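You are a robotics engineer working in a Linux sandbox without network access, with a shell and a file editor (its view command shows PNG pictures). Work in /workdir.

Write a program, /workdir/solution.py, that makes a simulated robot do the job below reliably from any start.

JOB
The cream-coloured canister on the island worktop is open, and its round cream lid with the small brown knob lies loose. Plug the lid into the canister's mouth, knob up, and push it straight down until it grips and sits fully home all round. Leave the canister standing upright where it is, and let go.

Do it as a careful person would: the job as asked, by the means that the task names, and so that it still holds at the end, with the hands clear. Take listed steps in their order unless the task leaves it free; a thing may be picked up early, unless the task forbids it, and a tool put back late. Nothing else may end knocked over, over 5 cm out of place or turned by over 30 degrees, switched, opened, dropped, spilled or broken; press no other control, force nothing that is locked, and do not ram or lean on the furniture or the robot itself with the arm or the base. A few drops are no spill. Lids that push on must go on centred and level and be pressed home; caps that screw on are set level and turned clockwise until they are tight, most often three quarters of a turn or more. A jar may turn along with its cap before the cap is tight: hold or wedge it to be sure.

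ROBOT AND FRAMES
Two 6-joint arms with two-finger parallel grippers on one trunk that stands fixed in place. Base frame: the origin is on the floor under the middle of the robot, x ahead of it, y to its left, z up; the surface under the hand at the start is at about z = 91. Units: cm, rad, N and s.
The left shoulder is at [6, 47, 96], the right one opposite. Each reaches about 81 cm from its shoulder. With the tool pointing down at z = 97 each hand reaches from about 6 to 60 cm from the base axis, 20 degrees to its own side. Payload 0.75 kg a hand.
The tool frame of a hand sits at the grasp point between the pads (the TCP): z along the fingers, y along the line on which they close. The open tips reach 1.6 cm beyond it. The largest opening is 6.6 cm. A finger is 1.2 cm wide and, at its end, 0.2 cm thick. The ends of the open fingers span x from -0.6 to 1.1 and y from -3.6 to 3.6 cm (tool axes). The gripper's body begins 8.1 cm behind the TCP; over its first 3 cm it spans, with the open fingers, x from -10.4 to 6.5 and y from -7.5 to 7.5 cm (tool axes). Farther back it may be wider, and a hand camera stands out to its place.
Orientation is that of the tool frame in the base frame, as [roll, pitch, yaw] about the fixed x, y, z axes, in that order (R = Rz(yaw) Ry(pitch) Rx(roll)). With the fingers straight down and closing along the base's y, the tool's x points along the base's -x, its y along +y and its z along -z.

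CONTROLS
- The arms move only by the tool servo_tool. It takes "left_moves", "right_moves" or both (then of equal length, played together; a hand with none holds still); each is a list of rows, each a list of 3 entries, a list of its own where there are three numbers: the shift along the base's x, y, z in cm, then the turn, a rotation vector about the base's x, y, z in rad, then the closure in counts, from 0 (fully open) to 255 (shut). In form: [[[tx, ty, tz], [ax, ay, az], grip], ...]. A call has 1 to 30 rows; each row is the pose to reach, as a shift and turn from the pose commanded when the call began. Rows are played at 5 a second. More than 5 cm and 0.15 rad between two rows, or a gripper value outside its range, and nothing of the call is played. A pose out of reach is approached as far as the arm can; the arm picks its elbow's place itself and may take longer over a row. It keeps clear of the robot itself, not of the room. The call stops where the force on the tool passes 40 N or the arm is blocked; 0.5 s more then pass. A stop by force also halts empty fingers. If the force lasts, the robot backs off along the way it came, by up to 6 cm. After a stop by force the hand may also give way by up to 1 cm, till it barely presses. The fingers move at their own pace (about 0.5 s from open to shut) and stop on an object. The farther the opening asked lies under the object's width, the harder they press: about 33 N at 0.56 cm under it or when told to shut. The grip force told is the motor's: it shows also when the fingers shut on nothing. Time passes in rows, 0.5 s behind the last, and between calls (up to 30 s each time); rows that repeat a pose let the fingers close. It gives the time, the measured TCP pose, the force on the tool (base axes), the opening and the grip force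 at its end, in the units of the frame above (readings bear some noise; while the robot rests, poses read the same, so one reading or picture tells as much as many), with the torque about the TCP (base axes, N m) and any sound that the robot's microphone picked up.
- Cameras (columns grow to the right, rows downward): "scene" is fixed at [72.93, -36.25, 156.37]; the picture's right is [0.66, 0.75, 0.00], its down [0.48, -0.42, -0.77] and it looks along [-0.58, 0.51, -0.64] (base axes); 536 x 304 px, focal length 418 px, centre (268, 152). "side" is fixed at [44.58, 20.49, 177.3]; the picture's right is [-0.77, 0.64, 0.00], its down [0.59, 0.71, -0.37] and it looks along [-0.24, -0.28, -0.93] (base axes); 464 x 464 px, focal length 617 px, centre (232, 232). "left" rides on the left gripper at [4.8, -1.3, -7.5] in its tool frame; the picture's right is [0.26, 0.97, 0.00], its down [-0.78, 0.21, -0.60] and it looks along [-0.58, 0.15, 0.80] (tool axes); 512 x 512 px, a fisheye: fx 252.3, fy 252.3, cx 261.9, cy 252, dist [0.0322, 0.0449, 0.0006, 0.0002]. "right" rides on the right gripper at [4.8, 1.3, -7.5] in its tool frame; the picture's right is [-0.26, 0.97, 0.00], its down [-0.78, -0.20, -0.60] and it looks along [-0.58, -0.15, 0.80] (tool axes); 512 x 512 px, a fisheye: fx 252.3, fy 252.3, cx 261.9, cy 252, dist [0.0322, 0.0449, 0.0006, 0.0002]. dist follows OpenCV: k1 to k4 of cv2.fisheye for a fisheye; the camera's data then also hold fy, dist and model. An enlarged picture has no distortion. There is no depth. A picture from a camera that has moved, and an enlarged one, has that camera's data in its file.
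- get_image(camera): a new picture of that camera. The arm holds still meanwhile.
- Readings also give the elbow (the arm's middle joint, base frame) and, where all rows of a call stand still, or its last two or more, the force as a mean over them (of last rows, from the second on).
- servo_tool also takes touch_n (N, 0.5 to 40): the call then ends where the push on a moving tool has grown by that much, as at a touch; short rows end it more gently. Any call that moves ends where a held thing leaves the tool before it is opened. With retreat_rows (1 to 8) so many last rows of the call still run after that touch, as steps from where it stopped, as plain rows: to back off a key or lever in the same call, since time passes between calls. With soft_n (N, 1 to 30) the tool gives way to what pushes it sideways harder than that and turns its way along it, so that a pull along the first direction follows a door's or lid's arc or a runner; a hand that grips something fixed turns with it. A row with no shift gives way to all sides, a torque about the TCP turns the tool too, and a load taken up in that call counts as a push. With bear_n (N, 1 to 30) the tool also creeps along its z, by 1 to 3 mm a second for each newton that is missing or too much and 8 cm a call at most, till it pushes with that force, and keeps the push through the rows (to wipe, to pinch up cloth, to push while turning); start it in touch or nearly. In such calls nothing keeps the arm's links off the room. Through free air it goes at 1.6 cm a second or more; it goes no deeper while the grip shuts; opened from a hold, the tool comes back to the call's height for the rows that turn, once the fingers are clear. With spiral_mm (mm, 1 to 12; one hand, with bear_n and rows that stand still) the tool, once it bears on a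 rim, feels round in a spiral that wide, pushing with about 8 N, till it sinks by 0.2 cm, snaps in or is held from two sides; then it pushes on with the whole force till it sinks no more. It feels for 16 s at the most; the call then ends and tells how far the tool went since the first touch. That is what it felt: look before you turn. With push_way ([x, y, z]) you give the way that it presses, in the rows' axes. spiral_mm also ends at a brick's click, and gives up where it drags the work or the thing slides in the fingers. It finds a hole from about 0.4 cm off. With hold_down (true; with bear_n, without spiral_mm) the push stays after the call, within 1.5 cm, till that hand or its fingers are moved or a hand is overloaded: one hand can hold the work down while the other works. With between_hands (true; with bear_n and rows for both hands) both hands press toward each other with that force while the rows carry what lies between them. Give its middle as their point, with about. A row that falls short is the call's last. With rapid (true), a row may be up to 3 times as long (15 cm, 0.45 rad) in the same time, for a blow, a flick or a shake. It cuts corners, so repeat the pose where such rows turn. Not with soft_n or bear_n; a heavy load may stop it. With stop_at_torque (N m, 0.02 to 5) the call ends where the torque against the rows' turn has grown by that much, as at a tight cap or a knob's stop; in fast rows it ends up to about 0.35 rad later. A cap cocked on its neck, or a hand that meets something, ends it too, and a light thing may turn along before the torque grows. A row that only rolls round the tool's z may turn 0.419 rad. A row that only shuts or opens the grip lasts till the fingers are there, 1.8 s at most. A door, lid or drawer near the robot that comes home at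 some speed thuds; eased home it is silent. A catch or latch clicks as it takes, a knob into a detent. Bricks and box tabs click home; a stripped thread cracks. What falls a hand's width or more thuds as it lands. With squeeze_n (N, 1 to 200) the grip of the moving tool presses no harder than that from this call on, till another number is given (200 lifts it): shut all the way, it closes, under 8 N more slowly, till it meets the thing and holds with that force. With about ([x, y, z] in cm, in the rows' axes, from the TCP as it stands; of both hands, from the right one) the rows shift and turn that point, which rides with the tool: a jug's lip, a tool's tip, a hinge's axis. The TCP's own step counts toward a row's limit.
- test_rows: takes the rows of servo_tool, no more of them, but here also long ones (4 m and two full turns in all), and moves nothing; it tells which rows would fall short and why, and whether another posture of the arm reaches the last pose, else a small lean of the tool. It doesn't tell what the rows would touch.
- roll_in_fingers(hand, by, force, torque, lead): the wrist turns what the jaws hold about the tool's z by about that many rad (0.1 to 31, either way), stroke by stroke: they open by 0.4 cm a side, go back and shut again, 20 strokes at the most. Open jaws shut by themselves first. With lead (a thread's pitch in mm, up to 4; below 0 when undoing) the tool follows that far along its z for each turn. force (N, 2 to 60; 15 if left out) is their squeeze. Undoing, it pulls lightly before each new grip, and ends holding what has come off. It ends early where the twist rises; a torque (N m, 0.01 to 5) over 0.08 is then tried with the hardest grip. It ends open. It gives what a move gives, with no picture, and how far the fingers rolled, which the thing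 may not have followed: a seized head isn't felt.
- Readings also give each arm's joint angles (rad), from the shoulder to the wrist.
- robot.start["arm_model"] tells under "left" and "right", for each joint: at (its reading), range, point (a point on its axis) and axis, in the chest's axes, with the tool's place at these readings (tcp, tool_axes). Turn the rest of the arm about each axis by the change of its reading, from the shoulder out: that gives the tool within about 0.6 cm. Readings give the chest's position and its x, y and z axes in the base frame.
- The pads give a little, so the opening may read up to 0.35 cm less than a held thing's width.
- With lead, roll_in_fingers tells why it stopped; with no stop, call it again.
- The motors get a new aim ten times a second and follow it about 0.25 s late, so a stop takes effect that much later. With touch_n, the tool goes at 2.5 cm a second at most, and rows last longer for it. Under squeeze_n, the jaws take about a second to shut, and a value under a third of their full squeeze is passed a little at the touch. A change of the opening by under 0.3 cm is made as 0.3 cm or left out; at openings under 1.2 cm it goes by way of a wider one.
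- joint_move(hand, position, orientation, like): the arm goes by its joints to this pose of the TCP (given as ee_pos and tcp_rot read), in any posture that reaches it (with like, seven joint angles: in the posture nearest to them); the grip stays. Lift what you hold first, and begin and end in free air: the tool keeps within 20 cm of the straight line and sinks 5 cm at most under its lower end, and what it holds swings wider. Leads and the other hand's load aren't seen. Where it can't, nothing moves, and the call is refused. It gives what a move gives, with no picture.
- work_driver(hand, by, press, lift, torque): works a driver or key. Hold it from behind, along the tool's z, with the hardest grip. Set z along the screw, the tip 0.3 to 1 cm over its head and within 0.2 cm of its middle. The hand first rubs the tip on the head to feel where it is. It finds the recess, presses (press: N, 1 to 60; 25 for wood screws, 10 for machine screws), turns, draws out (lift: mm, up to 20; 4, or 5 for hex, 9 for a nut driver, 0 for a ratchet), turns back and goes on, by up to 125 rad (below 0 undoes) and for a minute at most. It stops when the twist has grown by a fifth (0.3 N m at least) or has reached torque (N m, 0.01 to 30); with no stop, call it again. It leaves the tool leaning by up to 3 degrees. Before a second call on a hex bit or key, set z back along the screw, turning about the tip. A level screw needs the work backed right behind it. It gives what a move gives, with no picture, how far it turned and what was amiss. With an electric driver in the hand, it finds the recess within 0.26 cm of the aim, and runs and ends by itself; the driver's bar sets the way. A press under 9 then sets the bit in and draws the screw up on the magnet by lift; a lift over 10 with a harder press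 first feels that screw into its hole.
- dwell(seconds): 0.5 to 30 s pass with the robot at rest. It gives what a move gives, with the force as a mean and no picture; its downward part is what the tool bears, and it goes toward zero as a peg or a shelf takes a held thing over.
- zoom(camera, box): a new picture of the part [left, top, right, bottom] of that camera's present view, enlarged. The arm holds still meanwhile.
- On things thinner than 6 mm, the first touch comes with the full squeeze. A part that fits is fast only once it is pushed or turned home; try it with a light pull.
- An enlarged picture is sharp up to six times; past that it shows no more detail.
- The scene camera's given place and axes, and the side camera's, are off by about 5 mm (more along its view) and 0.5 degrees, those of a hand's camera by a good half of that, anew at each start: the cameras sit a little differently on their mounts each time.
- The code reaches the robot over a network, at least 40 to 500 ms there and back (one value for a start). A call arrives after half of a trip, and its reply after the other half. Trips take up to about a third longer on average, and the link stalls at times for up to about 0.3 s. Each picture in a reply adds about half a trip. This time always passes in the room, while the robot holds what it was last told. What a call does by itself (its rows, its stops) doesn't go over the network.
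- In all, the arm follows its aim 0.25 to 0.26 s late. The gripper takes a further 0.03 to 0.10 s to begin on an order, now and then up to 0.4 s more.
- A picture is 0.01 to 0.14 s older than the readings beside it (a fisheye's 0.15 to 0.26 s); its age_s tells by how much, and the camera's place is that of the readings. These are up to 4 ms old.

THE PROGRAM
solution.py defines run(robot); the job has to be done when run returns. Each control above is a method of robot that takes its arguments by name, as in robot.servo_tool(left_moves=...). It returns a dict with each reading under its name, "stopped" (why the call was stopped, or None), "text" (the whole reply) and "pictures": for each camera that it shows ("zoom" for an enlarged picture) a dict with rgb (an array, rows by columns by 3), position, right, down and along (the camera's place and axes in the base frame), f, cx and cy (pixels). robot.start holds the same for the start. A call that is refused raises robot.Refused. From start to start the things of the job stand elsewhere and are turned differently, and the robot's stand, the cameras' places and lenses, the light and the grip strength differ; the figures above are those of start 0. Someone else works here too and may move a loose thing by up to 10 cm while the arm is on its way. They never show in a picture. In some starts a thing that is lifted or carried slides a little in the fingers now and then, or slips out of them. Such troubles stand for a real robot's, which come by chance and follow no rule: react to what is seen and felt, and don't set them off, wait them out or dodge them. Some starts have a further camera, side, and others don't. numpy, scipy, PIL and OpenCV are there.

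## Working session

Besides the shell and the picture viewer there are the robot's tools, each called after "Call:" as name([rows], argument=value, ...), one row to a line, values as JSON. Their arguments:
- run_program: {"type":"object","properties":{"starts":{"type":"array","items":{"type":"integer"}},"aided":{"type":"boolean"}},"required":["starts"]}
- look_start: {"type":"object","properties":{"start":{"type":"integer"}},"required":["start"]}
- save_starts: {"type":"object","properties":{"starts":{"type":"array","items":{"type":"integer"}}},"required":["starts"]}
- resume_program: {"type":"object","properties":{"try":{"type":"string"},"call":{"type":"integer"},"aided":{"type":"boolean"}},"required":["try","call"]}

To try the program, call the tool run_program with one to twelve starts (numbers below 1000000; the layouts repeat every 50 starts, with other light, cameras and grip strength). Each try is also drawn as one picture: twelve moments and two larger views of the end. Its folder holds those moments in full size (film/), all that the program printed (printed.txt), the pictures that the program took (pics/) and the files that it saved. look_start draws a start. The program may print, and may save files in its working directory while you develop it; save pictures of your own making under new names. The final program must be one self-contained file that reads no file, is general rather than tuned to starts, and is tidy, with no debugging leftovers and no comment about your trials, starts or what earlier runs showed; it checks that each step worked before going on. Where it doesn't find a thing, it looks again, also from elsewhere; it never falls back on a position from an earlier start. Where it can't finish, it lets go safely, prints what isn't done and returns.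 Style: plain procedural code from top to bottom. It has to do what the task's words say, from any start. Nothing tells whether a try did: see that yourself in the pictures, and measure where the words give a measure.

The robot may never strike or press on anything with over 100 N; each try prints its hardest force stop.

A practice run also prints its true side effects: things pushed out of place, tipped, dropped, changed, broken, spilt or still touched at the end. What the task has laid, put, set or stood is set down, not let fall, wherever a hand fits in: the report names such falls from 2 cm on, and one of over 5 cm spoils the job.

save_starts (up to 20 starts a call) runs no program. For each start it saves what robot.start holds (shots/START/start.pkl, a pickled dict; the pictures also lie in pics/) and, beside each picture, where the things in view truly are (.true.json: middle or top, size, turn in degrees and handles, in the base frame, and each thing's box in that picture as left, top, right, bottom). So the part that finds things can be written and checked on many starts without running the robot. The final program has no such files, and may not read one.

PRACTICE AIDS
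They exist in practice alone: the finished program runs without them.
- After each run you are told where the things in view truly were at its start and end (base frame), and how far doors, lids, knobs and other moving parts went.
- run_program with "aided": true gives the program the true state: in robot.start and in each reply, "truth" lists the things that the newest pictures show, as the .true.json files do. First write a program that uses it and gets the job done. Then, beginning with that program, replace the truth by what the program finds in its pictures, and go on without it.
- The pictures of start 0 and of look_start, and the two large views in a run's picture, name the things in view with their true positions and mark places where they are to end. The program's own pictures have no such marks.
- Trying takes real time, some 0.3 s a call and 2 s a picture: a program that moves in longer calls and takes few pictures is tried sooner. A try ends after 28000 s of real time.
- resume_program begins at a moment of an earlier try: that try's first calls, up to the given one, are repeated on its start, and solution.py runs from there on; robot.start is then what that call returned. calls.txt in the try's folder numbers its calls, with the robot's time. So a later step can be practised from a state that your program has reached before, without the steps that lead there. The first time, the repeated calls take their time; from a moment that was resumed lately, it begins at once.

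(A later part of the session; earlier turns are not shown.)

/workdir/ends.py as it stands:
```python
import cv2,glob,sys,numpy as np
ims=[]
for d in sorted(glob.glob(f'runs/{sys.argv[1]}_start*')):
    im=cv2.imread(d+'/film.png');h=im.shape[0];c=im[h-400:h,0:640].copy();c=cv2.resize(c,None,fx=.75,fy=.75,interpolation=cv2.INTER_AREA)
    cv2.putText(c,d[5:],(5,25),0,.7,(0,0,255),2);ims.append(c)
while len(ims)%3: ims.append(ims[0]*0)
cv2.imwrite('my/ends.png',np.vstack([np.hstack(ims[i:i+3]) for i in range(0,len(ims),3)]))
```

```bash
cd /workdir && sh build.sh final && cat src/b_fit.py src/b_find.py && python3 -m pyflakes solution.py 2>&1 | head; awk 'length>120' solution.py | wc -l
```

```text
1169 final.py


# ---------------------------------------------------------------- pictures

def make_view(camera, picture):
    """A picture with its edges and its camera's pose."""
    image = cv2.GaussianBlur(picture["rgb"].astype(np.float32), (0, 0), 0.7)
    detail = cv2.GaussianBlur(image, (0, 0), 0.8) - cv2.GaussianBlur(image, (0, 0), 2.5)
    detail = detail @ np.float32([0.3, 0.3, 0.4])
    slope = np.dstack(np.gradient(detail)[::-1])
    size = np.linalg.norm(slope, axis=2, keepdims=True)
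    well_lit = (image.min(axis=2) < 250) & (image.max(axis=2) > 60)
    grain = max(float(np.percentile(size[well_lit], 30)) if well_lit.any() else 0.0, 0.06)
    axes = np.column_stack([picture["right"], picture["down"], picture["along"]])
    view = placed(picture["position"], axes, HAND_CAMERA_SLOP if camera in OTHER else FIXED_CAMERA_SLOP)
    view.update(camera=camera, lens=picture, image=image, grain=grain, slope=slope)
    return view


def placed(place, axes, slop):
    """A pose to be fitted, with the pose first believed and how far that may be off."""
    place = np.array(place, dtype=float)
    return {"place": place, "axes": axes, "believed": (place, axes), "slop": np.array(slop, dtype=float)}


def project(view, points):
    lens = view["lens"]
    x, y, z = np.moveaxis((points - view["place"]) @ view["axes"], -1, 0)
    if "dist" in lens:
        radius = np.hypot(x, y) + 1e-9
        angle = np.arctan2(radius, z)
        scale = angle * np.polyval(np.r_[lens["dist"][::-1], 1.0], angle ** 2) / radius
    else:
        scale = 1.0 / np.maximum(z, 1e-3)
    return np.stack([lens["cx"] + lens["f"] * x * scale, lens["cy"] + lens.get("fy", lens["f"]) * y * scale], -1)


def in_picture(view, pixels, margin):
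    height, width = view["image"].shape[:2]
    inside = (pixels >= margin).all(-1) & (pixels <= np.array([width, height]) - 1 - margin).all(-1)
    if "dist" in view["lens"]:
        inside &= np.linalg.norm(pixels - [view["lens"]["cx"], view["lens"]["cy"]], axis=-1) < 1.15 * view["lens"]["f"]
    return inside


def sample(image, pixels):
    grid = pixels.reshape(len(pixels), -1, 2).astype(np.float32)
    values = cv2.remap(image, grid, None, cv2.INTER_LINEAR, borderMode=cv2.BORDER_REPLICATE)
    return values.reshape(pixels.shape[:-1] + image.shape[2:])


def circle(count):
    angles = np.arange(count) * 2 * np.pi / count
    return np.column_stack([np.cos(angles), np.sin(angles), np.zeros(count)])


# ---------------------------------------------------------------- outlines of the things

def flattened(view, body, points):
    """The points as a distortion-free camera that looks straight at the body would see them."""
    ahead = unit(body["place"] - view["place"])
    right = unit(np.cross(view["axes"][:, 1], ahead))
    local = (points - view["place"]) @ np.column_stack([right, np.cross(ahead, right), ahead])
    return (1000.0 * local[:, :2] / np.maximum(local[:, 2:], 0.5)).astype(np.float32)


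def silhouette(view, body, profile, count):
    """Evenly spaced points round the outline of a convex, turned shape."""
    shape = profile[:, :1, None] * circle(120) + profile[:, 1:, None] * UP
    points = body["place"] + shape.reshape(-1, 3) @ body["axes"].T
    flat = flattened(view, body, points)
    loop = cv2.convexHull(flat, returnPoints=False)[:, 0]
    loop = np.r_[loop, loop[0]]
    length = np.r_[0.0, np.cumsum(np.linalg.norm(np.diff(flat[loop], axis=0), axis=1))]
    steps = np.linspace(0.0, length[-1], count, endpoint=False)
    return np.column_stack([np.interp(steps, length, coordinate) for coordinate in points[loop].T])


def covered(view, body, loop, points, margin):
    """Which of the points lie within the loop, or closer to it than the margin, in this view."""
    margin = margin * 1000.0 / np.linalg.norm(body["place"] - view["place"])
    polygon = flattened(view, body, loop)
    return np.array([cv2.pointPolygonTest(polygon, point, True) > -margin
                     for point in flattened(view, body, points).tolist()])


def contours(view, bodies):
    """Name, body, points, pixels and outward normals of each outline that the view should show."""
    loops = []
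    if "lid" in bodies:
        lid = bodies["lid"]
        knob, cap = silhouette(view, lid, KNOB_PROFILE, 30), silhouette(view, lid, LID_PROFILE, 110)
        head = silhouette(view, lid, np.r_[KNOB_PROFILE, LID_PROFILE[-1:]], 30)
        loops.append(("knob", "lid", knob, (knob - lid["place"]) @ lid["axes"][:, 2] > KNOB_PROFILE[1, 1] - 0.01))
        loops.append(("lid", "lid", cap, ~covered(view, lid, head, cap, 0.1)))
    if "can" in bodies:
        can = bodies["can"]
        mouth = silhouette(view, can, np.array([[MOUTH_RADIUS, 0.0]]), 100)
        wall = silhouette(view, can, np.array([[CAN_RADIUS, 0.0], [CAN_RADIUS, TABLE_Z - RIM_Z]]), 90)
        depth = (can["place"] - wall) @ can["axes"][:, 2]
        for name, loop, shown in (("mouth", mouth, np.full(100, True)), ("wall", wall, depth > 0.5)):
            if "lid" in bodies:
                shown = shown & ~covered(view, lid, cap, loop, 0.12)
            loops.append((name, "can", loop, shown))
    if "hand" in bodies:
        for name, side in zip(FINGERS, (-1, 1)):
            corners = bodies["hand"]["place"] + (FINGER_CORNERS * [1, side, 1]) @ bodies["hand"]["axes"].T
            steps = np.arange(-0.5, 47) / 16 % 3
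            loop = np.column_stack([np.interp(steps, np.arange(4), coordinate) for coordinate in corners.T])
            loops.append((name, "hand", loop, np.abs(steps % 1 - 0.5) < 0.38))
    found = []
    for name, body, loop, shown in loops:
        pixels = project(view, loop)
        tangents = unit(np.roll(pixels, -1, axis=0) - np.roll(pixels, 1, axis=0))
        normals = tangents[:, ::-1] * [1, -1]
        normals = normals * np.sign(np.sum(normals * (pixels - pixels.mean(axis=0))))
        shown = shown & in_picture(view, pixels, 4)
        if shown.sum() >= 4:
            found.append((name, body, loop[shown], pixels[shown], normals[shown]))
    return found


# ---------------------------------------------------------------- fitting the outlines to the pictures

def best_shift(view, pixels, normals, reach, dark_inside):
    """The shift, in pixels, that lays an outline best on the picture's edges."""
    floor = 3.0 if dark_inside else 5.0 * view["grain"]
    slope = view["slope"] / np.hypot(np.linalg.norm(view["slope"], axis=2, keepdims=True), floor)
    slope = np.pad(slope, [(reach, reach), (reach, reach), (0, 0)])
    votes = np.zeros((2 * reach + 1, 2 * reach + 1))
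    for (column, row), normal in zip(np.rint(pixels).astype(int), normals):
        window = slope[row:row + 2 * reach + 1, column:column + 2 * reach + 1]
        across, along = window @ normal, window @ (normal[::-1] * [1, -1])
        votes += (np.maximum(across, 0.0) if dark_inside else across) ** 4 - 0.5 * along ** 4
    rows, columns = np.mgrid[-reach:reach + 1, -reach:reach + 1]
    votes = cv2.GaussianBlur(votes, (0, 0), 2.0) * (1.0 - 0.15 * (rows ** 2 + columns ** 2) / reach ** 2)
    best = np.unravel_index(votes.argmax(), votes.shape)
    return np.array([columns[best], rows[best]])


def nearest_edges(view, name, pixels, normals, spread):
    """How far along each normal the likeliest edge lies, and how clear it is, from 0 to 1."""
    reach = int(2.5 * spread) + 5
    offsets = np.arange(-reach, reach + 1.0)
    tangents = normals[:, ::-1] * [1, -1]
    grid = (pixels[:, None, None] + offsets[:, None, None] * normals[:, None, None]
            + np.linspace(-2, 2, 4)[:, None] * tangents[:, None, None])
    colours = sample(view["image"], grid).mean(axis=2)
    slopes = np.gradient(colours, axis=1)
    size = np.linalg.norm(slopes, axis=2)
    before, here, after = size[:, 2:-4], size[:, 3:-3], size[:, 4:-2]
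    sharp = np.minimum(here, np.linalg.norm(slopes[:, 3:-3] - 0.5 * (slopes[:, :-6] + slopes[:, 6:]), axis=2))
    clear = (here >= before) & (here > after)
    inner, outer = colours[:, :-6], colours[:, 6:]
    floor = 14.0 * view["grain"]
    if name == "mouth" or name in FINGERS:
        floor = 10.0
        clear &= slopes[:, 3:-3].sum(axis=2) > 0
    elif name == "knob":
        clear &= brownness(inner) > brownness(outer) + 0.02
    else:
        clear &= inner.sum(axis=2) > 0.5 * np.median(colours[:, :reach].sum(axis=2))
    clarity = clear * sharp ** 2 / (sharp ** 2 + floor ** 2)
    places = offsets[3:-3] + np.clip(0.5 * (before - after) / (before - 2 * here + after - 1e-6), -0.5, 0.5)
    best = (clarity * np.exp(-0.5 * (places / spread) ** 2)).argmax(axis=1)
    return places[np.arange(len(best)), best], clarity[np.arange(len(best)), best]


def brownness(colours):
    return (colours[..., 0] - colours[..., 2]) / (colours.sum(axis=-1) + 15.0)


def adjust(views, bodies, sightings):
    """Moves cameras and bodies toward the edges seen; gives the covariance of all their poses."""
    poses = list(bodies.values()) + views
    slop = np.concatenate([pose["slop"] for pose in poses]) + 1e-5
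    drift = np.concatenate([np.r_[pose["place"] - pose["believed"][0], turn_between(pose["believed"][1], pose["axes"])]
                            for pose in poses])
    matrix, vector = np.diag(slop ** -2.0), -drift / slop ** 2
    for index, body, points, normals, offsets, weights in sightings:
        view = views[index]
        rates = np.column_stack([np.sum((project(view, points + step) - project(view, points - step)) * normals, axis=1)
                                 for step in 0.01 * np.eye(3)]) / 0.02
        rows = np.zeros((len(points), len(poses), 6))
        rows[:, list(bodies).index(body)] = np.c_[rates, np.cross(points - bodies[body]["place"], rates)]
        rows[:, len(bodies) + index] = -np.c_[rates, np.cross(points - view["place"], rates)]
        rows = rows.reshape(len(points), -1)
        matrix += rows.T @ (rows * weights[:, None])
        vector += rows.T @ (offsets * weights)
    covariance = np.linalg.inv(matrix)
    for pose, step in zip(poses, (covariance @ vector).reshape(-1, 6)):
        pose["place"], pose["axes"] = pose["place"] + step[:3], turn(step[3:]) @ pose["axes"]
    return covariance


def search(views, bodies, body, distance):
    """Brings a body onto its image where that lies up to this distance from where it is believed."""
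    sightings = []
    for index, view in enumerate(views):
        parts = [part for part in contours(view, bodies) if part[1] == body and part[0] != "wall"]
        if parts:
            points, pixels, normals = (np.concatenate([part[k] for part in parts]) for k in (2, 3, 4))
            scale = view["lens"]["f"] / np.linalg.norm(bodies[body]["place"] - view["place"])
            shift = best_shift(view, pixels, normals, int(distance * scale) + 2, body != "lid")
            sightings.append((index, body, points, normals, normals @ shift, np.full(len(points), 0.005)))
    adjust(views, bodies, sightings)


def fit(views, bodies, spreads=SPREADS):
    """Fits all poses to the edges. Gives their covariance and, by view, the share of each outline seen."""
    for spread in spreads:
        sightings, seen = [], [dict.fromkeys(("knob", "lid", "mouth", "wall") + FINGERS, 0.0) for _ in views]
        for index, view in enumerate(views):
            for name, body, points, pixels, normals in contours(view, bodies):
                offsets, clarity = nearest_edges(view, name, pixels, normals, spread)
                weights = clarity / (1.0 + (offsets / spread) ** 2) ** 2
                weights = weights * min(1.0, 2.0 * weights.mean()) ** 2
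                seen[index][name] = np.sum(clarity * (np.abs(offsets) < 1.2)) / max(len(points), 15)
                sightings.append((index, body, points, normals, offsets, weights / spread ** 2))
        covariance = adjust(views, bodies, sightings)
    return covariance, seen


def fit_lid(views, others, knob, axes, slop, distance):
    """The lid near this pose, with the other bodies; begins from further poses till the outline fits."""
    ray, still, reach = unit(knob - views[0]["place"]), np.zeros(3), max(distance, 1.5)
    seeds = [(still, still, 0.0)] * (distance == 0.0) + [(depth * ray, still, reach) for depth in (0.0, -1.5, 1.5)]
    seeds += [(distance * way, still, reach) for way in circle(6) if distance > 2.0]
    seeds += [(still, 2.0 * slop[3] * way, reach) for way in circle(6) if slop[3] > 0.03]
    best = -1.0, None
    for shift, lean, reach in seeds:
        cameras = [dict(view) for view in views]
        bodies = {name: dict(body) for name, body in others.items()}
        bodies["lid"] = placed(knob, axes, slop)
        bodies["lid"].update(place=knob + shift, axes=turn(lean) @ axes)
        if reach:
            search(cameras, bodies, "lid", reach)
        covariance, seen = fit(cameras, bodies, SPREADS if reach else SPREADS[3:])
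        shares = sorted(0.8 * share["lid"] + 0.2 * share["knob"] for share in seen)
        quality = np.mean(shares[-2:]) if len(others) else shares[-1]
        if quality > best[0]:
            best = quality, (bodies, covariance, seen)
        if quality > 0.62:
            break
    return best[1]


def fit_fingers(view, place, axes):
    """The share of the open fingers' outline that the hand's camera shows, and where their grasp point lies."""
    best = 0.0, place
    for depth in (0.0, -0.5, 0.5, -1.0, 1.0):
        cameras, bodies = [dict(view, slop=np.zeros(6))], {"hand": placed(place, axes, [0.5] * 3 + [0.005] * 3)}
        bodies["hand"]["place"] = place + depth * view["axes"][:, 2]
        search(cameras, bodies, "hand", 0.9)
        seen = fit(cameras, bodies, SPREADS[2:])[1][0]
        share = np.sqrt(seen[FINGERS[0]] * seen[FINGERS[1]])
        if share > max(best[0], 0.5):
            best = share, bodies["hand"]["place"]
        if share > 0.85:
            break
    return best


# ---------------------------------------------------------------- finding the things on maps seen from above

def map_of(view, height):
    """The colours that the view shows on a level plane, and where it shows that plane at all."""
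    pixels = project(view, np.dstack([MAP, np.full(MAP.shape[:2], height)]))
    return sample(view["image"], pixels), in_picture(view, pixels, 0)


def ring(values, radius, count=24):
    """For each cell of a map, the values on a circle round it."""
    steps = np.rint(radius * circle(count)[:, :2] / CELL).astype(int)
    return np.stack([np.roll(values, -step, axis=(0, 1)) for step in steps])


def peaks(score, least, height):
    rows, columns = np.nonzero((score == ndimage.maximum_filter(score, int(6.0 / CELL))) & (score > least))
    return [(score[cell], np.r_[MAP[cell], height]) for cell in zip(rows, columns)]


def mouth_guesses(view):
    """Dark discs of the mouth's size at the height of the rim, each with a score."""
    colours, shown = map_of(view, RIM_Z)
    light = np.where(shown, np.log(colours.mean(axis=2) + 12.0), np.nan)
    contrast = np.nan_to_num(np.clip(ring(light, MOUTH_RADIUS + 0.7) - ring(light, MOUTH_RADIUS - 0.7), -0.8, 0.8))
    return peaks(ndimage.gaussian_filter(contrast.mean(axis=0), 0.8), 0.25, RIM_Z)


def knob_guesses(view, height):
    """Brown spots of the knob's size on a lighter, plain ground, each with a score."""
    colours, shown = map_of(view, height)
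    brown, light = brownness(colours), colours.mean(axis=2)
    around = np.concatenate([ring(brown, radius, 12) for radius in (2.0, 3.0, 4.0)])
    ground = np.median(around, axis=0)
    core = ring(brown, 0.45, 6).min(axis=0) - ground
    score = np.minimum(core, 0.32 - core).clip(0.0, 0.12) - 2.0 * np.abs(around - ground).mean(axis=0)
    return peaks(score * shown * (np.median(ring(light, 3.0, 12), axis=0) > 1.1 * light), 0.03, height)


def bare_worktop(view, things):
    """Which cells of the map the view shows as the plain, light surface that the things stand on."""
    colours, shown = map_of(view, TABLE_Z)
    light = np.log(cv2.GaussianBlur(colours, (0, 0), 1.0) + 12.0)
    plain = shown & (np.hypot(*np.gradient(light, axis=(0, 1))).max(axis=2) < 0.018)
    plain &= colours.mean(axis=2) > 0.55 * np.percentile(colours[shown], 85)
    patches, count = ndimage.label(ndimage.distance_transform_edt(plain) * CELL > 2.5)
    beside = np.any([np.linalg.norm(MAP - thing[:2], axis=2) < 12.0 for thing in things], axis=0)
    votes = np.bincount(patches[beside & (patches > 0)], minlength=count + 1)
    if votes.max() * CELL ** 2 < 10.0:
        return np.zeros_like(plain)
    return ndimage.distance_transform_edt(patches != votes.argmax()) * CELL < 2.5


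def free_spots(views, knob, can):
    """Places for the knob at which the lid would lie on bare worktop, well clear of the canister."""
    from_lid, from_can = np.linalg.norm(MAP - knob[:2], axis=2), np.linalg.norm(MAP - can[:2], axis=2)
    bare = np.any([bare_worktop(view, (knob, can)) for view in views], axis=0)
    bare = ndimage.binary_closing(bare | (from_lid < LID_RADIUS + 3.0) | (from_can < CAN_RADIUS + 3.0), iterations=4)
    roomy = ndimage.distance_transform_edt(bare) * CELL > LID_RADIUS + 1.5
    roomy &= (from_can > 13.0) & (from_lid < 30.0) & (MAP[:, :, 0] > knob[0] - 9.5)
    return [np.r_[spot, TABLE_Z + KNOB_HEIGHT] for spot in MAP[::6, ::6][roomy[::6, ::6]]]
python3.13: No module named pyflakes
0
```

Call:
run_program(starts=[471,472,473,474,475,478,479,480,481,482,483,485])

```text
start 471: the program ran to its end; ended at 129 s after 115 calls; force stops 0; side effects: none; picture: runs/046_start471/film.png
truly, at the start (base frame, cm): canister middle [53.8, -6.5, 97.7], turned -22.0 degrees; lid middle [45.0, 12.0, 93.2], turned 180.0 degrees; pinch bowl middle [49.9, -90.8, 93.1], turned 180.0 degrees
truly, at the end (base frame, cm): canister middle [53.8, -6.6, 97.7], turned -23.0 degrees; lid middle [53.8, -6.6, 105.3], turned 163.0 degrees
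The lid is home on the canister.

start 472: the program ran to its end; ended at 106 s after 116 calls; force stops 0; side effects: none; picture: runs/046_start472/film.png
truly, at the start (base frame, cm): canister middle [48.8, -8.0, 97.7], turned -162.0 degrees; lid middle [40.0, 12.0, 93.2], turned 180.0 degrees; candied orange slice middle [65.0, -6.1, 97.1], turned 80.0 degrees; candied orange slice middle [66.0, -10.3, 96.3], turned -53.0 degrees; candied orange slice middle [66.2, -5.5, 96.4], turned 18.0 degrees
truly, at the end (base frame, cm): canister middle [48.8, -8.0, 97.7], turned -162.0 degrees; kitchen scale tare button middle [58.9, 49.0, 92.9], slid to -0.0 (shut 0.0, open 0.2); lid middle [48.8, -8.0, 105.3], turned 163.0 degrees
truly, parts that move: kitchen scale tare button slides from 0 (shut) to 2 (open) mm: -0 at the start, -0 to -0 on the way, -0 at the end
The lid is home on the canister.

start 473: the program ran to its end; ended at 97 s after 105 calls; force stops 0; side effects: none; picture: runs/046_start473/film.png
truly, at the start (base frame, cm): canister middle [31.7, -9.3, 97.7], turned -72.0 degrees; lid middle [40.0, 12.0, 93.2], turned 180.0 degrees; candied orange slice middle [65.0, -6.1, 97.1], turned 80.0 degrees; candied orange slice middle [66.0, -10.3, 96.3], turned -53.0 degrees; candied orange slice middle [66.2, -5.5, 96.4], turned 18.0 degrees
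truly, at the end (base frame, cm): canister middle [31.7, -9.3, 97.7], turned -73.0 degrees; lid middle [31.7, -9.3, 105.3], turned -168.0 degrees
The lid is home on the canister.

start 474: the program ran to its end; ended at 109 s after 123 calls; force stops 0; side effects: none; picture: runs/046_start474/film.png
truly, at the start (base frame, cm): canister middle [51.7, -15.2, 97.7], turned -85.0 degrees; lid middle [50.0, 7.0, 93.2], turned 180.0 degrees
truly, at the end (base frame, cm): canister middle [51.7, -15.2, 97.7], turned -86.0 degrees; lid middle [51.7, -15.2, 105.3], turned 180.0 degrees
truly, parts that move: kitchen scale tare button slides from 0 (shut) to 2 (open) mm: -0 at the start, -0 to -0 on the way, -0 at the end
The lid is home on the canister.

start 475: the program ran to its end; ended at 118 s after 121 calls; force stops 0; side effects: none; picture: runs/046_start475/film.png
truly, at the start (base frame, cm): canister middle [54.2, -6.8, 97.7], turned -18.0 degrees; lid middle [45.0, 7.0, 93.2], turned 180.0 degrees; candied orange slice middle [70.0, -11.1, 97.1], turned 80.0 degrees; candied orange slice middle [71.0, -15.3, 96.3], turned -53.0 degrees; candied orange slice middle [71.2, -10.5, 96.4], turned 18.0 degrees
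truly, at the end (base frame, cm): canister middle [54.2, -6.8, 97.7], turned -18.0 degrees; kitchen scale tare button middle [63.9, 44.0, 92.9], slid to -0.0 (shut 0.0, open 0.2); wooden tray middle [44.8, 74.5, 94.1], turned -90.0 degrees; lid middle [54.2, -6.8, 105.3], turned 179.0 degrees
truly, parts that move: kitchen scale tare button slides from 0 (shut) to 2 (open) mm: -0 at the start, -0 to -0 on the way, -0 at the end
The lid is home on the canister.

start 478: the program ran to its end; ended at 307 s after 363 calls; force stops 0; side effects: none; picture: runs/046_start478/film.png
truly, at the start (base frame, cm): canister middle [39.8, -3.0, 97.7], turned 112.0 degrees; lid middle [45.0, 12.0, 93.2], turned 180.0 degrees
truly, at the end (base frame, cm): canister middle [39.8, -3.0, 97.7], turned 112.0 degrees; lid middle [39.8, -3.0, 105.3], turned 156.0 degrees; kitchen scale tare button middle [63.9, 49.0, 92.9], slid to -0.0 (shut 0.0, open 0.2)
truly, parts that move: kitchen scale tare button slides from 0 (shut) to 2 (open) mm: -0 at the start, -0 to -0 on the way, -0 at the end
Setback: a move was stopped: stopped in row 7 (left hand): the held thing left the tool; the commanded pose is now the measured one.
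Setback: a move was stopped: stopped in row 8 (left hand): the held thing left the tool; the commanded pose is now the measured one.
Setback: a move was stopped: stopped in row 6 (left hand): the held thing left the tool; the commanded pose is now the measured one.
Setback: a move was stopped: stopped in row 6 (left hand): the held thing left the tool; the commanded pose is now the measured one.
The lid is home on the canister.

start 479: the program ran to its end; ended at 139 s after 156 calls; force stops 0; side effects: none; picture: runs/046_start479/film.png
truly, at the start (base frame, cm): canister middle [54.3, -13.4, 97.7], turned -4.0 degrees; lid middle [50.0, 7.0, 93.2], turned 180.0 degrees
truly, at the end (base frame, cm): canister middle [54.4, -13.3, 97.7], turned -4.0 degrees; lid middle [54.4, -13.3, 105.3], turned -180.0 degrees
truly, parts that move: kitchen scale tare button slides from 0 (shut) to 2 (open) mm: -0 at the start, -0 to -0 on the way, -0 at the end
The lid is home on the canister.

start 480: the program ran to its end; ended at 107 s after 123 calls; force stops 0; side effects: none; picture: runs/046_start480/film.png
truly, at the start (base frame, cm): canister middle [39.4, -9.6, 97.7], turned 47.0 degrees; lid middle [45.0, 7.0, 93.2], turned 180.0 degrees
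truly, at the end (base frame, cm): canister middle [39.3, -9.6, 97.7], turned 47.0 degrees; lid middle [39.3, -9.6, 105.3], turned -164.0 degrees; kitchen scale tare button middle [63.9, 44.0, 92.9], slid to -0.0 (shut 0.0, open 0.2); wooden tray middle [44.8, 74.5, 94.1], turned -90.0 degrees
truly, parts that move: kitchen scale tare button slides from 0 (shut) to 2 (open) mm: -0 at the start, -0 to -0 on the way, -0 at the end
The lid is home on the canister.

start 481: the program ran to its end; ended at 97 s after 118 calls; force stops 0; side effects: none; picture: runs/046_start481/film.png
truly, at the start (base frame, cm): canister middle [58.5, -17.9, 97.7], turned -157.0 degrees; lid middle [50.0, 12.0, 93.2], turned 180.0 degrees
truly, at the end (base frame, cm): canister middle [58.5, -17.8, 97.7], turned -157.0 degrees; lid middle [58.5, -17.8, 105.3], turned 155.0 degrees
The lid is home on the canister.

start 482: the program ran to its end; ended at 142 s after 161 calls; force stops 0; side effects: none; picture: runs/046_start482/film.png
truly, at the start (base frame, cm): canister middle [50.9, -8.6, 97.7], turned 66.0 degrees; lid middle [45.0, 17.0, 93.2], turned 180.0 degrees
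truly, at the end (base frame, cm): canister middle [50.9, -8.6, 97.7], turned 66.0 degrees; lid middle [50.9, -8.6, 105.3], turned 153.0 degrees
truly, parts that move: kitchen scale tare button slides from 0 (shut) to 2 (open) mm: -0 at the start, -0 to -0 on the way, -0 at the end
The lid is home on the canister.

start 483: the program ran to its end; ended at 108 s after 110 calls; force stops 0; side effects: none; picture: runs/046_start483/film.png
truly, at the start (base frame, cm): canister middle [59.3, -18.2, 97.7], turned -68.0 degrees; lid middle [50.0, 12.0, 93.2], turned 180.0 degrees
truly, at the end (base frame, cm): canister middle [59.3, -18.2, 97.7], turned -68.0 degrees; lid middle [59.3, -18.2, 105.3], turned 155.0 degrees
The lid is home on the canister.

start 485: the program ran to its end; ended at 97 s after 108 calls; force stops 0; side effects: none; picture: runs/046_start485/film.png
truly, at the start (base frame, cm): canister middle [44.8, -25.5, 97.7], turned -17.0 degrees; wooden tray middle [49.8, 74.5, 94.1], turned -90.0 degrees
truly, at the end (base frame, cm): canister middle [44.8, -25.5, 97.7], turned -17.0 degrees; lid middle [44.8, -25.5, 105.3], turned 158.0 degrees
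truly, parts that move: kitchen scale tare button slides from 0 (shut) to 2 (open) mm: -0 at the start, -0 to -0 on the way, -0 at the end
The lid is home on the canister.
```

```bash
cd /workdir && python3 ends.py 046
```

```text
(no output)
```

View /workdir/my/ends.png

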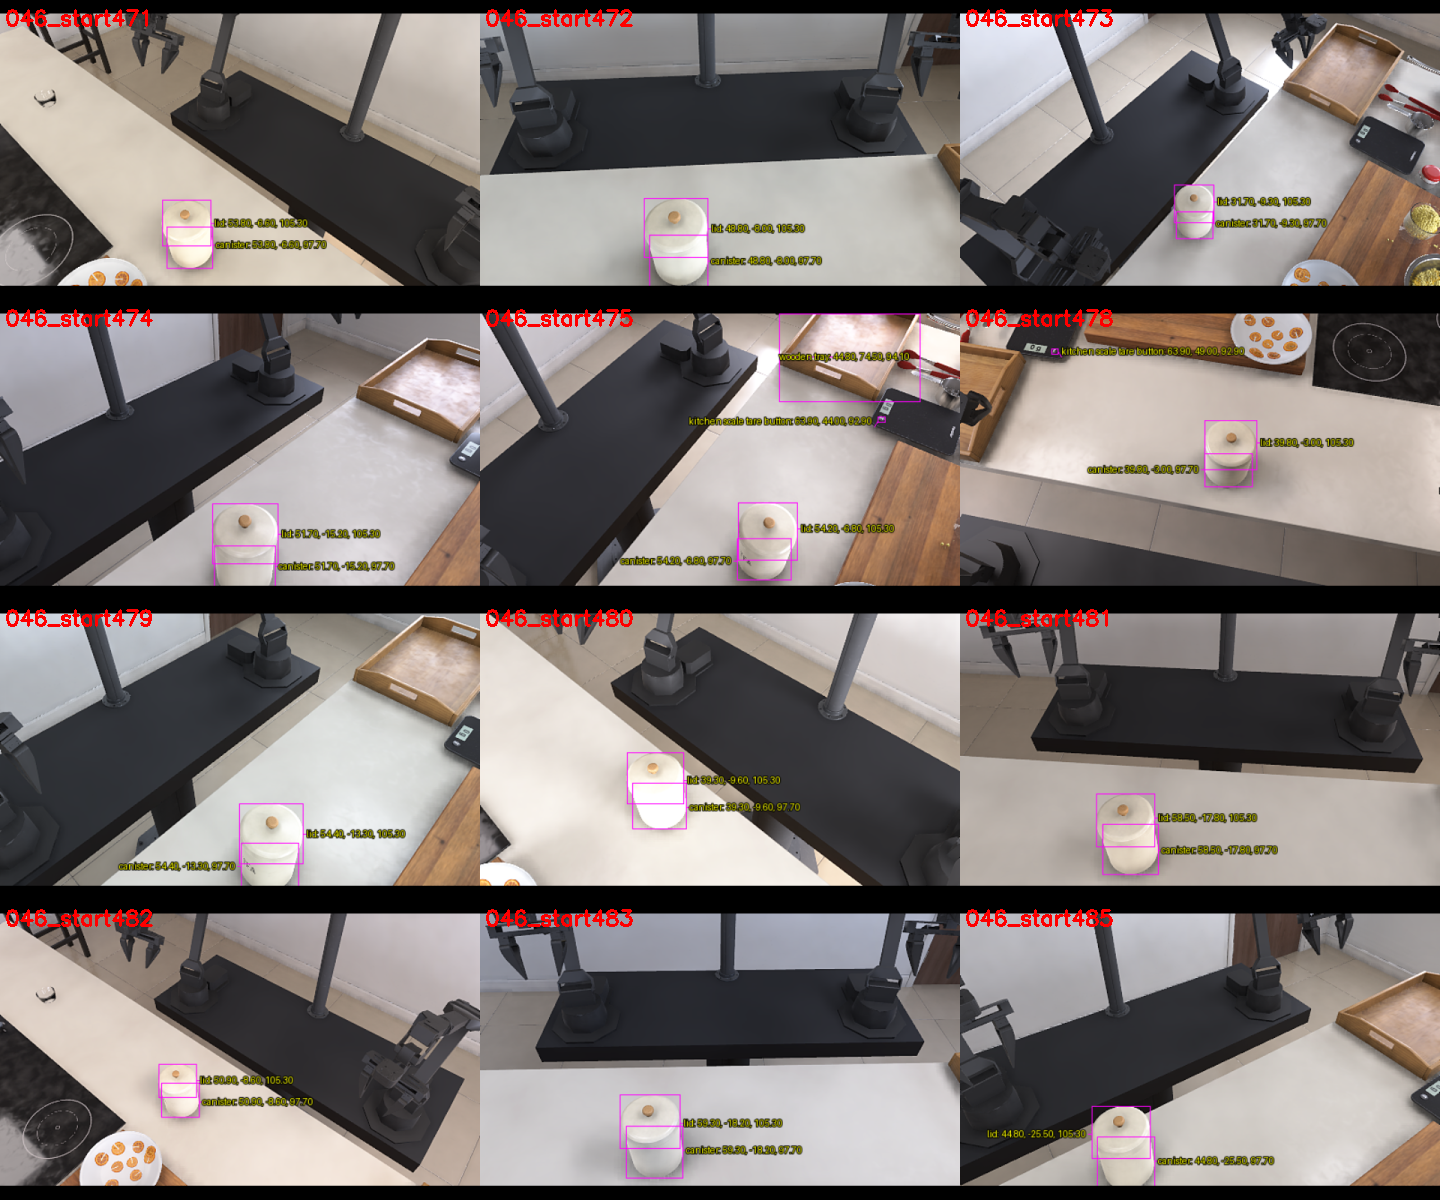

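View /workdir/runs/046_start478/film.png

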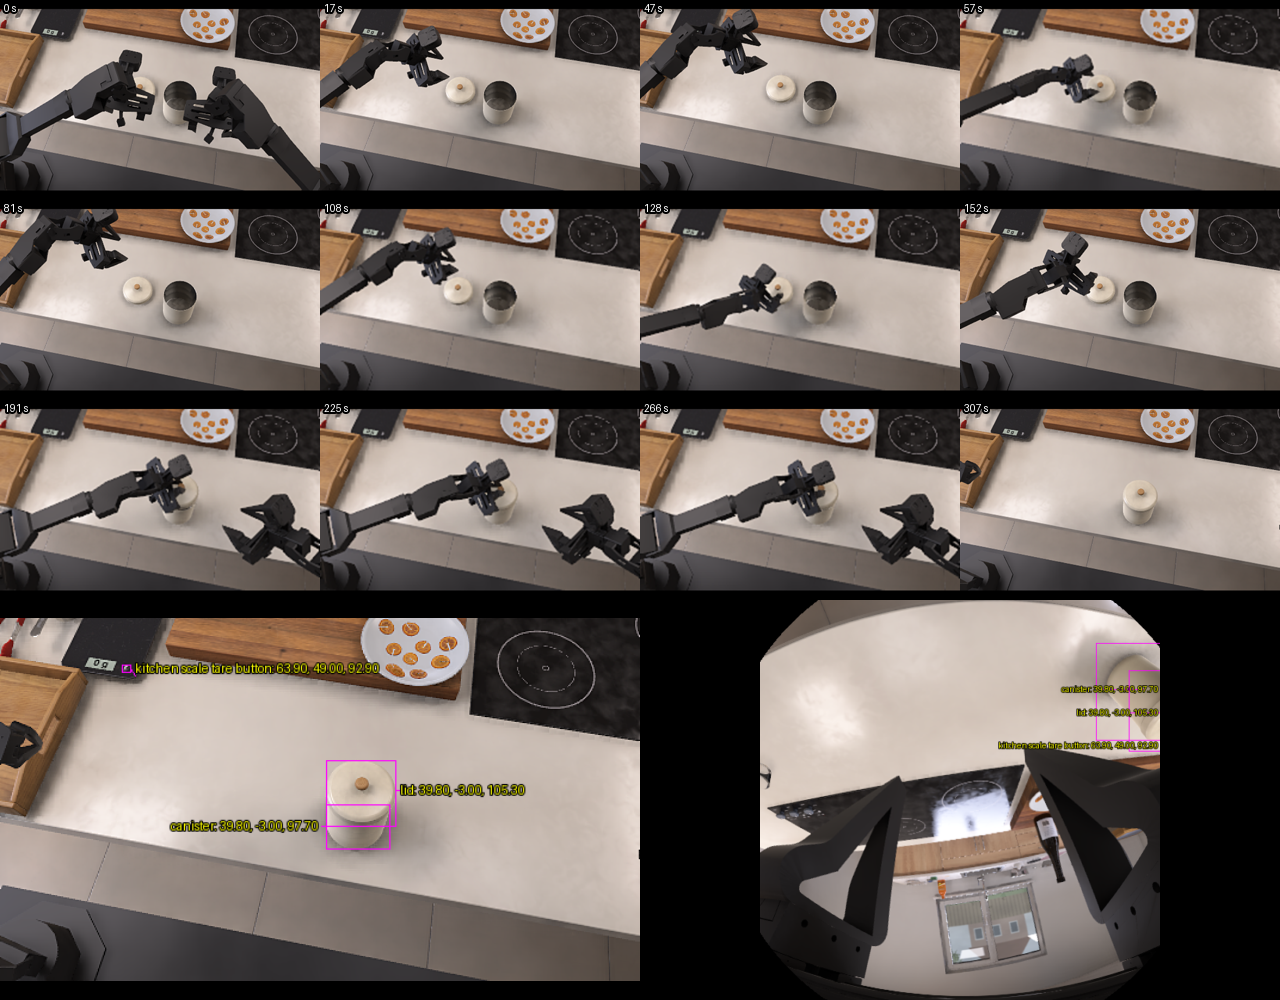

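Call:
run_program(starts=[537,539,540,541,544,545,548,549,562,564,577,584])

```text
start 537: the program ran to its end; ended at 149 s after 190 calls; force stops 0; side effects: none; picture: runs/047_start537/film.png
truly, at the start (base frame, cm): canister middle [56.7, -12.9, 97.7], turned 90.0 degrees; lid middle [45.0, 17.0, 93.2], turned 180.0 degrees; pinch bowl middle [50.0, -85.8, 93.1], turned -180.0 degrees
truly, at the end (base frame, cm): canister middle [56.7, -12.9, 97.7], turned 90.0 degrees; lid middle [56.7, -12.9, 105.3], turned 146.0 degrees; kitchen scale tare button middle [63.9, 54.0, 92.9], slid to -0.0 (shut 0.0, open 0.2)
truly, parts that move: kitchen scale tare button slides from 0 (shut) to 2 (open) mm: -0 at the start, -0 to -0 on the way, -0 at the end
The lid is home on the canister.

start 539: the program ran to its end; ended at 111 s after 99 calls; force stops 0; side effects: none; picture: runs/047_start539/film.png
truly, at the start (base frame, cm): canister middle [48.9, -11.5, 97.7], turned 140.0 degrees; lid middle [45.0, 12.0, 93.2], turned 180.0 degrees
truly, at the end (base frame, cm): canister middle [49.0, -11.4, 97.7], turned 141.0 degrees; lid middle [49.0, -11.4, 105.3], turned 163.0 degrees
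The lid is home on the canister.

start 540: the program ran to its end; ended at 97 s after 112 calls; force stops 0; side effects: none; picture: runs/047_start540/film.png
truly, at the start (base frame, cm): canister middle [61.9, -14.8, 97.7], turned 8.0 degrees; lid middle [50.0, 7.0, 93.2], turned 180.0 degrees
truly, at the end (base frame, cm): canister middle [62.0, -14.7, 97.7], turned 8.0 degrees; lid middle [62.0, -14.7, 105.3], turned 157.0 degrees
The lid is home on the canister.

start 541: the program ran to its end; ended at 94 s after 113 calls; force stops 0; side effects: none; picture: runs/047_start541/film.png
truly, at the start (base frame, cm): canister middle [61.9, -15.5, 97.7], turned -32.0 degrees; wooden tray middle [49.8, 79.5, 94.1], turned -90.0 degrees
truly, at the end (base frame, cm): canister middle [61.9, -15.5, 97.7], turned -32.0 degrees; lid middle [61.9, -15.5, 105.3], turned 155.0 degrees
truly, parts that move: kitchen scale tare button slides from 0 (shut) to 2 (open) mm: -0 at the start, -0 to -0 on the way, -0 at the end
The lid is home on the canister.

start 544: the program ran to its end; ended at 104 s after 129 calls; force stops 0; side effects: none; picture: runs/047_start544/film.png
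truly, at the start (base frame, cm): canister middle [41.2, 3.4, 97.7], turned -99.0 degrees; lid middle [50.0, 17.0, 93.2], turned 180.0 degrees
truly, at the end (base frame, cm): canister middle [41.2, 3.4, 97.7], turned -99.0 degrees; lid middle [41.2, 3.4, 105.3], turned 178.0 degrees
The lid is home on the canister.

start 545: the program ran to its end; ended at 327 s after 306 calls; force stops 0; side effects: none; picture: runs/047_start545/film.png
truly, at the start (base frame, cm): canister middle [57.5, -17.1, 97.7], turned 91.0 degrees; wooden tray middle [49.8, 79.5, 94.1], turned -90.0 degrees
truly, at the end (base frame, cm): canister middle [57.5, -17.0, 97.7], turned 90.0 degrees; lid middle [57.5, -17.0, 105.3], turned 144.0 degrees
truly, parts that move: kitchen scale tare button slides from 0 (shut) to 2 (open) mm: -0 at the start, -0 to -0 on the way, -0 at the end
Setback: a move was stopped: stopped in row 6 (left hand): the held thing left the tool; the commanded pose is now the measured one.
Setback: a move was stopped: stopped in row 8 (right hand): the held thing left the tool; the commanded pose is now the measured one.
Setback: a move was stopped: stopped in row 7 (right hand): the held thing left the tool; the commanded pose is now the measured one.
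The lid is home on the canister.

start 548: the program ran to its end; ended at 110 s after 110 calls; force stops 0; side effects: none; picture: runs/047_start548/film.png
truly, at the start (base frame, cm): canister middle [40.2, -19.1, 97.7], turned 126.0 degrees; lid middle [50.0, 7.0, 93.2], turned 180.0 degrees; wooden tray middle [49.8, 74.5, 94.1], turned -90.0 degrees
truly, at the end (base frame, cm): canister middle [40.2, -19.1, 97.7], turned 126.0 degrees; lid middle [40.2, -19.1, 105.3], turned -175.0 degrees
truly, parts that move: kitchen scale tare button slides from 0 (shut) to 2 (open) mm: -0 at the start, -0 to -0 on the way, -0 at the end
The lid is home on the canister.

start 549: the program ran to its end; ended at 141 s after 110 calls; force stops 0; side effects: none; picture: runs/047_start549/film.png
truly, at the start (base frame, cm): canister middle [52.4, -25.7, 97.7], turned 115.0 degrees; wooden tray middle [49.8, 74.5, 94.1], turned -90.0 degrees
truly, at the end (base frame, cm): canister middle [52.4, -25.7, 97.7], turned 116.0 degrees; lid middle [52.4, -25.7, 105.3], turned 154.0 degrees; kitchen scale tare button middle [68.9, 44.0, 92.9], slid to -0.0 (shut 0.0, open 0.2)
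truly, parts that move: kitchen scale tare button slides from 0 (shut) to 2 (open) mm: -0 at the start, -0 to -0 on the way, -0 at the end
The lid is home on the canister.

start 562: the program ran to its end; ended at 228 s after 274 calls; force stops 0; side effects: none; picture: runs/047_start562/film.png
truly, at the start (base frame, cm): canister middle [52.9, -20.1, 97.7], turned -34.0 degrees; lid middle [50.0, 12.0, 93.2], turned 180.0 degrees
truly, at the end (base frame, cm): canister middle [52.9, -20.2, 97.7], turned -34.0 degrees; lid middle [52.9, -20.2, 105.3], turned 147.0 degrees
Setback: a move was stopped: stopped in row 6 (left hand): the held thing left the tool; the commanded pose is now the measured one.
The lid is home on the canister.

start 564: the program ran to its end; ended at 192 s after 238 calls; force stops 0; side effects: none; picture: runs/047_start564/film.png
truly, at the start (base frame, cm): canister middle [49.0, -13.7, 97.7], turned 160.0 degrees; lid middle [50.0, 12.0, 93.2], turned 180.0 degrees; pinch bowl middle [55.0, -90.8, 93.1], turned -180.0 degrees
truly, at the end (base frame, cm): canister middle [49.0, -13.7, 97.7], turned 160.0 degrees; lid middle [49.0, -13.7, 105.3], turned 174.0 degrees
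Setback: a move was stopped: stopped in row 6 (right hand): the held thing left the tool; the commanded pose is now the measured one.
The lid is home on the canister.

start 577: the program ran to its end; ended at 126 s after 107 calls; force stops 0; side effects: none; picture: runs/047_start577/film.png
truly, at the start (base frame, cm): canister middle [41.8, -10.3, 97.7], turned -111.0 degrees; lid middle [45.0, 12.0, 93.2], turned 180.0 degrees
truly, at the end (base frame, cm): canister middle [41.8, -10.4, 97.7], turned -111.0 degrees; lid middle [41.8, -10.4, 105.3], turned -165.0 degrees; kitchen scale tare button middle [63.9, 49.0, 92.9], slid to -0.0 (shut 0.0, open 0.2)
truly, parts that move: kitchen scale tare button slides from 0 (shut) to 2 (open) mm: -0 at the start, -0 to -0 on the way, -0 at the end
The lid is home on the canister.

start 584: the program ran to its end; ended at 130 s after 168 calls; force stops 0; side effects: none; picture: runs/047_start584/film.png
truly, at the start (base frame, cm): canister middle [61.2, -24.8, 97.7], turned 129.0 degrees; wooden tray middle [54.8, 74.5, 94.1], turned -90.0 degrees
truly, at the end (base frame, cm): canister middle [61.2, -24.8, 97.7], turned 129.0 degrees; lid middle [61.2, -24.8, 105.3], turned 148.0 degrees
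truly, parts that move: kitchen scale tare button slides from 0 (shut) to 2 (open) mm: -0 at the start, -0 to -0 on the way, -0 at the end
Setback: a move was stopped: stopped in row 4 (left hand): the held thing left the tool; the commanded pose is now the measured one.
The lid is home on the canister.
```

Call:
run_program(starts=[600,605,609,611,613,616,617,618,626,636,638,642])

```text
start 600: the program ran to its end; ended at 133 s after 111 calls; force stops 0; side effects: none; picture: runs/048_start600/film.png
truly, at the start (base frame, cm): canister middle [41.3, -8.8, 97.7], turned -125.0 degrees; lid middle [40.0, 12.0, 93.2], turned 180.0 degrees; candied orange slice middle [65.0, -6.1, 97.1], turned 80.0 degrees; candied orange slice middle [66.0, -10.3, 96.3], turned -53.0 degrees; candied orange slice middle [66.2, -5.5, 96.4], turned 18.0 degrees
truly, at the end (base frame, cm): canister middle [41.2, -8.8, 97.7], turned -125.0 degrees; lid middle [41.2, -8.8, 105.3], turned -162.0 degrees; kitchen scale tare button middle [58.9, 49.0, 92.9], slid to -0.0 (shut 0.0, open 0.2)
truly, parts that move: kitchen scale tare button slides from 0 (shut) to 2 (open) mm: -0 at the start, -0 to -0 on the way, -0 at the end
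The lid is home on the canister.

start 605: the program ran to its end; ended at 103 s after 104 calls; force stops 0; side effects: none; picture: runs/048_start605/film.png
truly, at the start (base frame, cm): canister middle [42.0, -27.1, 97.7], turned 93.0 degrees; wooden tray middle [49.8, 74.5, 94.1], turned -90.0 degrees
truly, at the end (base frame, cm): canister middle [42.1, -27.2, 97.7], turned 92.0 degrees; lid middle [42.1, -27.2, 105.3], turned 158.0 degrees; kitchen scale tare button middle [68.9, 44.0, 92.9], slid to -0.0 (shut 0.0, open 0.2)
truly, parts that move: kitchen scale tare button slides from 0 (shut) to 2 (open) mm: -0 at the start, -0 to -0 on the way, -0 at the end
The lid is home on the canister.

start 609: the program ran to its end; ended at 150 s after 152 calls; force stops 0; side effects: none; picture: runs/048_start609/film.png
truly, at the start (base frame, cm): canister middle [51.1, -6.5, 97.7], turned 180.0 degrees; lid middle [45.0, 17.0, 93.2], turned 180.0 degrees
truly, at the end (base frame, cm): canister middle [51.1, -6.5, 97.7], turned 180.0 degrees; kitchen scale tare button middle [63.9, 54.0, 92.9], slid to -0.0 (shut 0.0, open 0.2); lid middle [51.1, -6.5, 105.3], turned 154.0 degrees
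truly, parts that move: kitchen scale tare button slides from 0 (shut) to 2 (open) mm: -0 at the start, -0 to -0 on the way, -0 at the end
The lid is home on the canister.

start 611: the program ran to its end; ended at 125 s after 139 calls; force stops 0; side effects: none; picture: runs/048_start611/film.png
truly, at the start (base frame, cm): canister middle [38.1, -14.6, 97.7], turned -1.0 degrees; lid middle [50.0, 12.0, 93.2], turned 180.0 degrees; wooden tray middle [49.8, 79.5, 94.1], turned -90.0 degrees
truly, at the end (base frame, cm): canister middle [38.1, -14.6, 97.7], turned -1.0 degrees; lid middle [38.1, -14.6, 105.3], turned -174.0 degrees
truly, parts that move: kitchen scale tare button slides from 0 (shut) to 2 (open) mm: -0 at the start, -0 to -0 on the way, -0 at the end
The lid is home on the canister.

start 613: the program ran to its end; ended at 229 s after 261 calls; force stops 0; side effects: none; picture: runs/048_start613/film.png
truly, at the start (base frame, cm): canister middle [47.4, -18.8, 97.7], turned -9.0 degrees; lid middle [50.0, 17.0, 93.2], turned 180.0 degrees
truly, at the end (base frame, cm): canister middle [47.4, -18.8, 97.7], turned -9.0 degrees; lid middle [47.4, -18.8, 105.3], turned 166.0 degrees
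truly, parts that move: kitchen scale tare button slides from 0 (shut) to 2 (open) mm: -0 at the start, -0 to -0 on the way, -0 at the end
Setback: a move was stopped: stopped in row 7 (right hand): the held thing left the tool; the commanded pose is now the measured one.
Setback: a move was stopped: stopped in row 6 (right hand): the held thing left the tool; the commanded pose is now the measured one.
The lid is home on the canister.

start 616: the program ran to its end; ended at 220 s after 173 calls; force stops 0; side effects: none; picture: runs/048_start616/film.png
truly, at the start (base frame, cm): canister middle [46.6, -19.9, 97.7], turned 145.0 degrees; lid middle [50.0, 12.0, 93.2], turned 180.0 degrees
truly, at the end (base frame, cm): canister middle [46.7, -19.9, 97.7], turned 145.0 degrees; lid middle [46.7, -19.9, 105.3], turned 153.0 degrees
The lid is home on the canister.

start 617: the program ran to its end; ended at 197 s after 179 calls; force stops 0; side effects: none; picture: runs/048_start617/film.png
truly, at the start (base frame, cm): canister middle [39.0, -17.8, 97.7], turned -77.0 degrees; lid middle [50.0, 12.0, 93.2], turned 180.0 degrees; wooden tray middle [49.8, 79.5, 94.1], turned -90.0 degrees
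truly, at the end (base frame, cm): canister middle [39.1, -17.7, 97.7], turned -78.0 degrees; lid middle [39.1, -17.7, 105.3], turned 176.0 degrees
truly, parts that move: kitchen scale tare button slides from 0 (shut) to 2 (open) mm: -0 at the start, -0 to -0 on the way, -0 at the end
The lid is home on the canister.

start 618: the program ran to its end; ended at 248 s after 187 calls; force stops 0; side effects: none; picture: runs/048_start618/film.png
truly, at the start (base frame, cm): canister middle [47.4, -9.3, 97.7], turned -140.0 degrees; lid middle [55.0, 7.0, 93.2], turned 180.0 degrees
truly, at the end (base frame, cm): canister middle [47.4, -9.3, 97.7], turned -140.0 degrees; lid middle [47.4, -9.3, 105.3], turned -166.0 degrees
The lid is home on the canister.

start 626: the program ran to its end; ended at 218 s after 184 calls; force stops 0; side effects: none; picture: runs/048_start626/film.png
truly, at the start (base frame, cm): canister middle [45.9, -9.1, 97.7], turned 114.0 degrees; lid middle [45.0, 17.0, 93.2], turned 180.0 degrees
truly, at the end (base frame, cm): canister middle [45.8, -9.1, 97.7], turned 114.0 degrees; lid middle [45.8, -9.1, 105.3], turned 168.0 degrees; kitchen scale tare button middle [63.9, 54.0, 92.9], slid to -0.0 (shut 0.0, open 0.2)
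truly, parts that move: kitchen scale tare button slides from 0 (shut) to 2 (open) mm: -0 at the start, -0 to -0 on the way, -0 at the end
The lid is home on the canister.

start 636: the program ran to its end; ended at 189 s after 186 calls; force stops 0; side effects: none; picture: runs/048_start636/film.png
truly, at the start (base frame, cm): canister middle [49.2, -24.0, 97.7], turned -100.0 degrees; lid middle [50.0, 12.0, 93.2], turned 180.0 degrees; wooden tray middle [49.8, 79.5, 94.1], turned -90.0 degrees
truly, at the end (base frame, cm): canister middle [49.2, -24.0, 97.7], turned -100.0 degrees; lid middle [49.2, -24.0, 105.3], turned 147.0 degrees
truly, parts that move: kitchen scale tare button slides from 0 (shut) to 2 (open) mm: -0 at the start, -0 to -0 on the way, -0 at the end
The lid is home on the canister.

start 638: the program ran to its end; ended at 147 s after 177 calls; force stops 0; side effects: none; picture: runs/048_start638/film.png
truly, at the start (base frame, cm): canister middle [61.9, -18.3, 97.7], turned 94.0 degrees
truly, at the end (base frame, cm): canister middle [61.9, -18.3, 97.7], turned 94.0 degrees; lid middle [61.9, -18.3, 105.3], turned 151.0 degrees
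The lid is home on the canister.

start 642: the program ran to its end; ended at 93 s after 110 calls; force stops 0; side effects: none; picture: runs/048_start642/film.png
truly, at the start (base frame, cm): canister middle [44.4, -11.0, 97.7], turned 32.0 degrees; lid middle [45.0, 7.0, 93.2], turned 180.0 degrees
truly, at the end (base frame, cm): canister middle [44.4, -11.0, 97.7], turned 32.0 degrees; lid middle [44.4, -11.0, 105.3], turned -162.0 degrees; wooden tray middle [44.8, 74.5, 94.1], turned -90.0 degrees
The lid is home on the canister.
```

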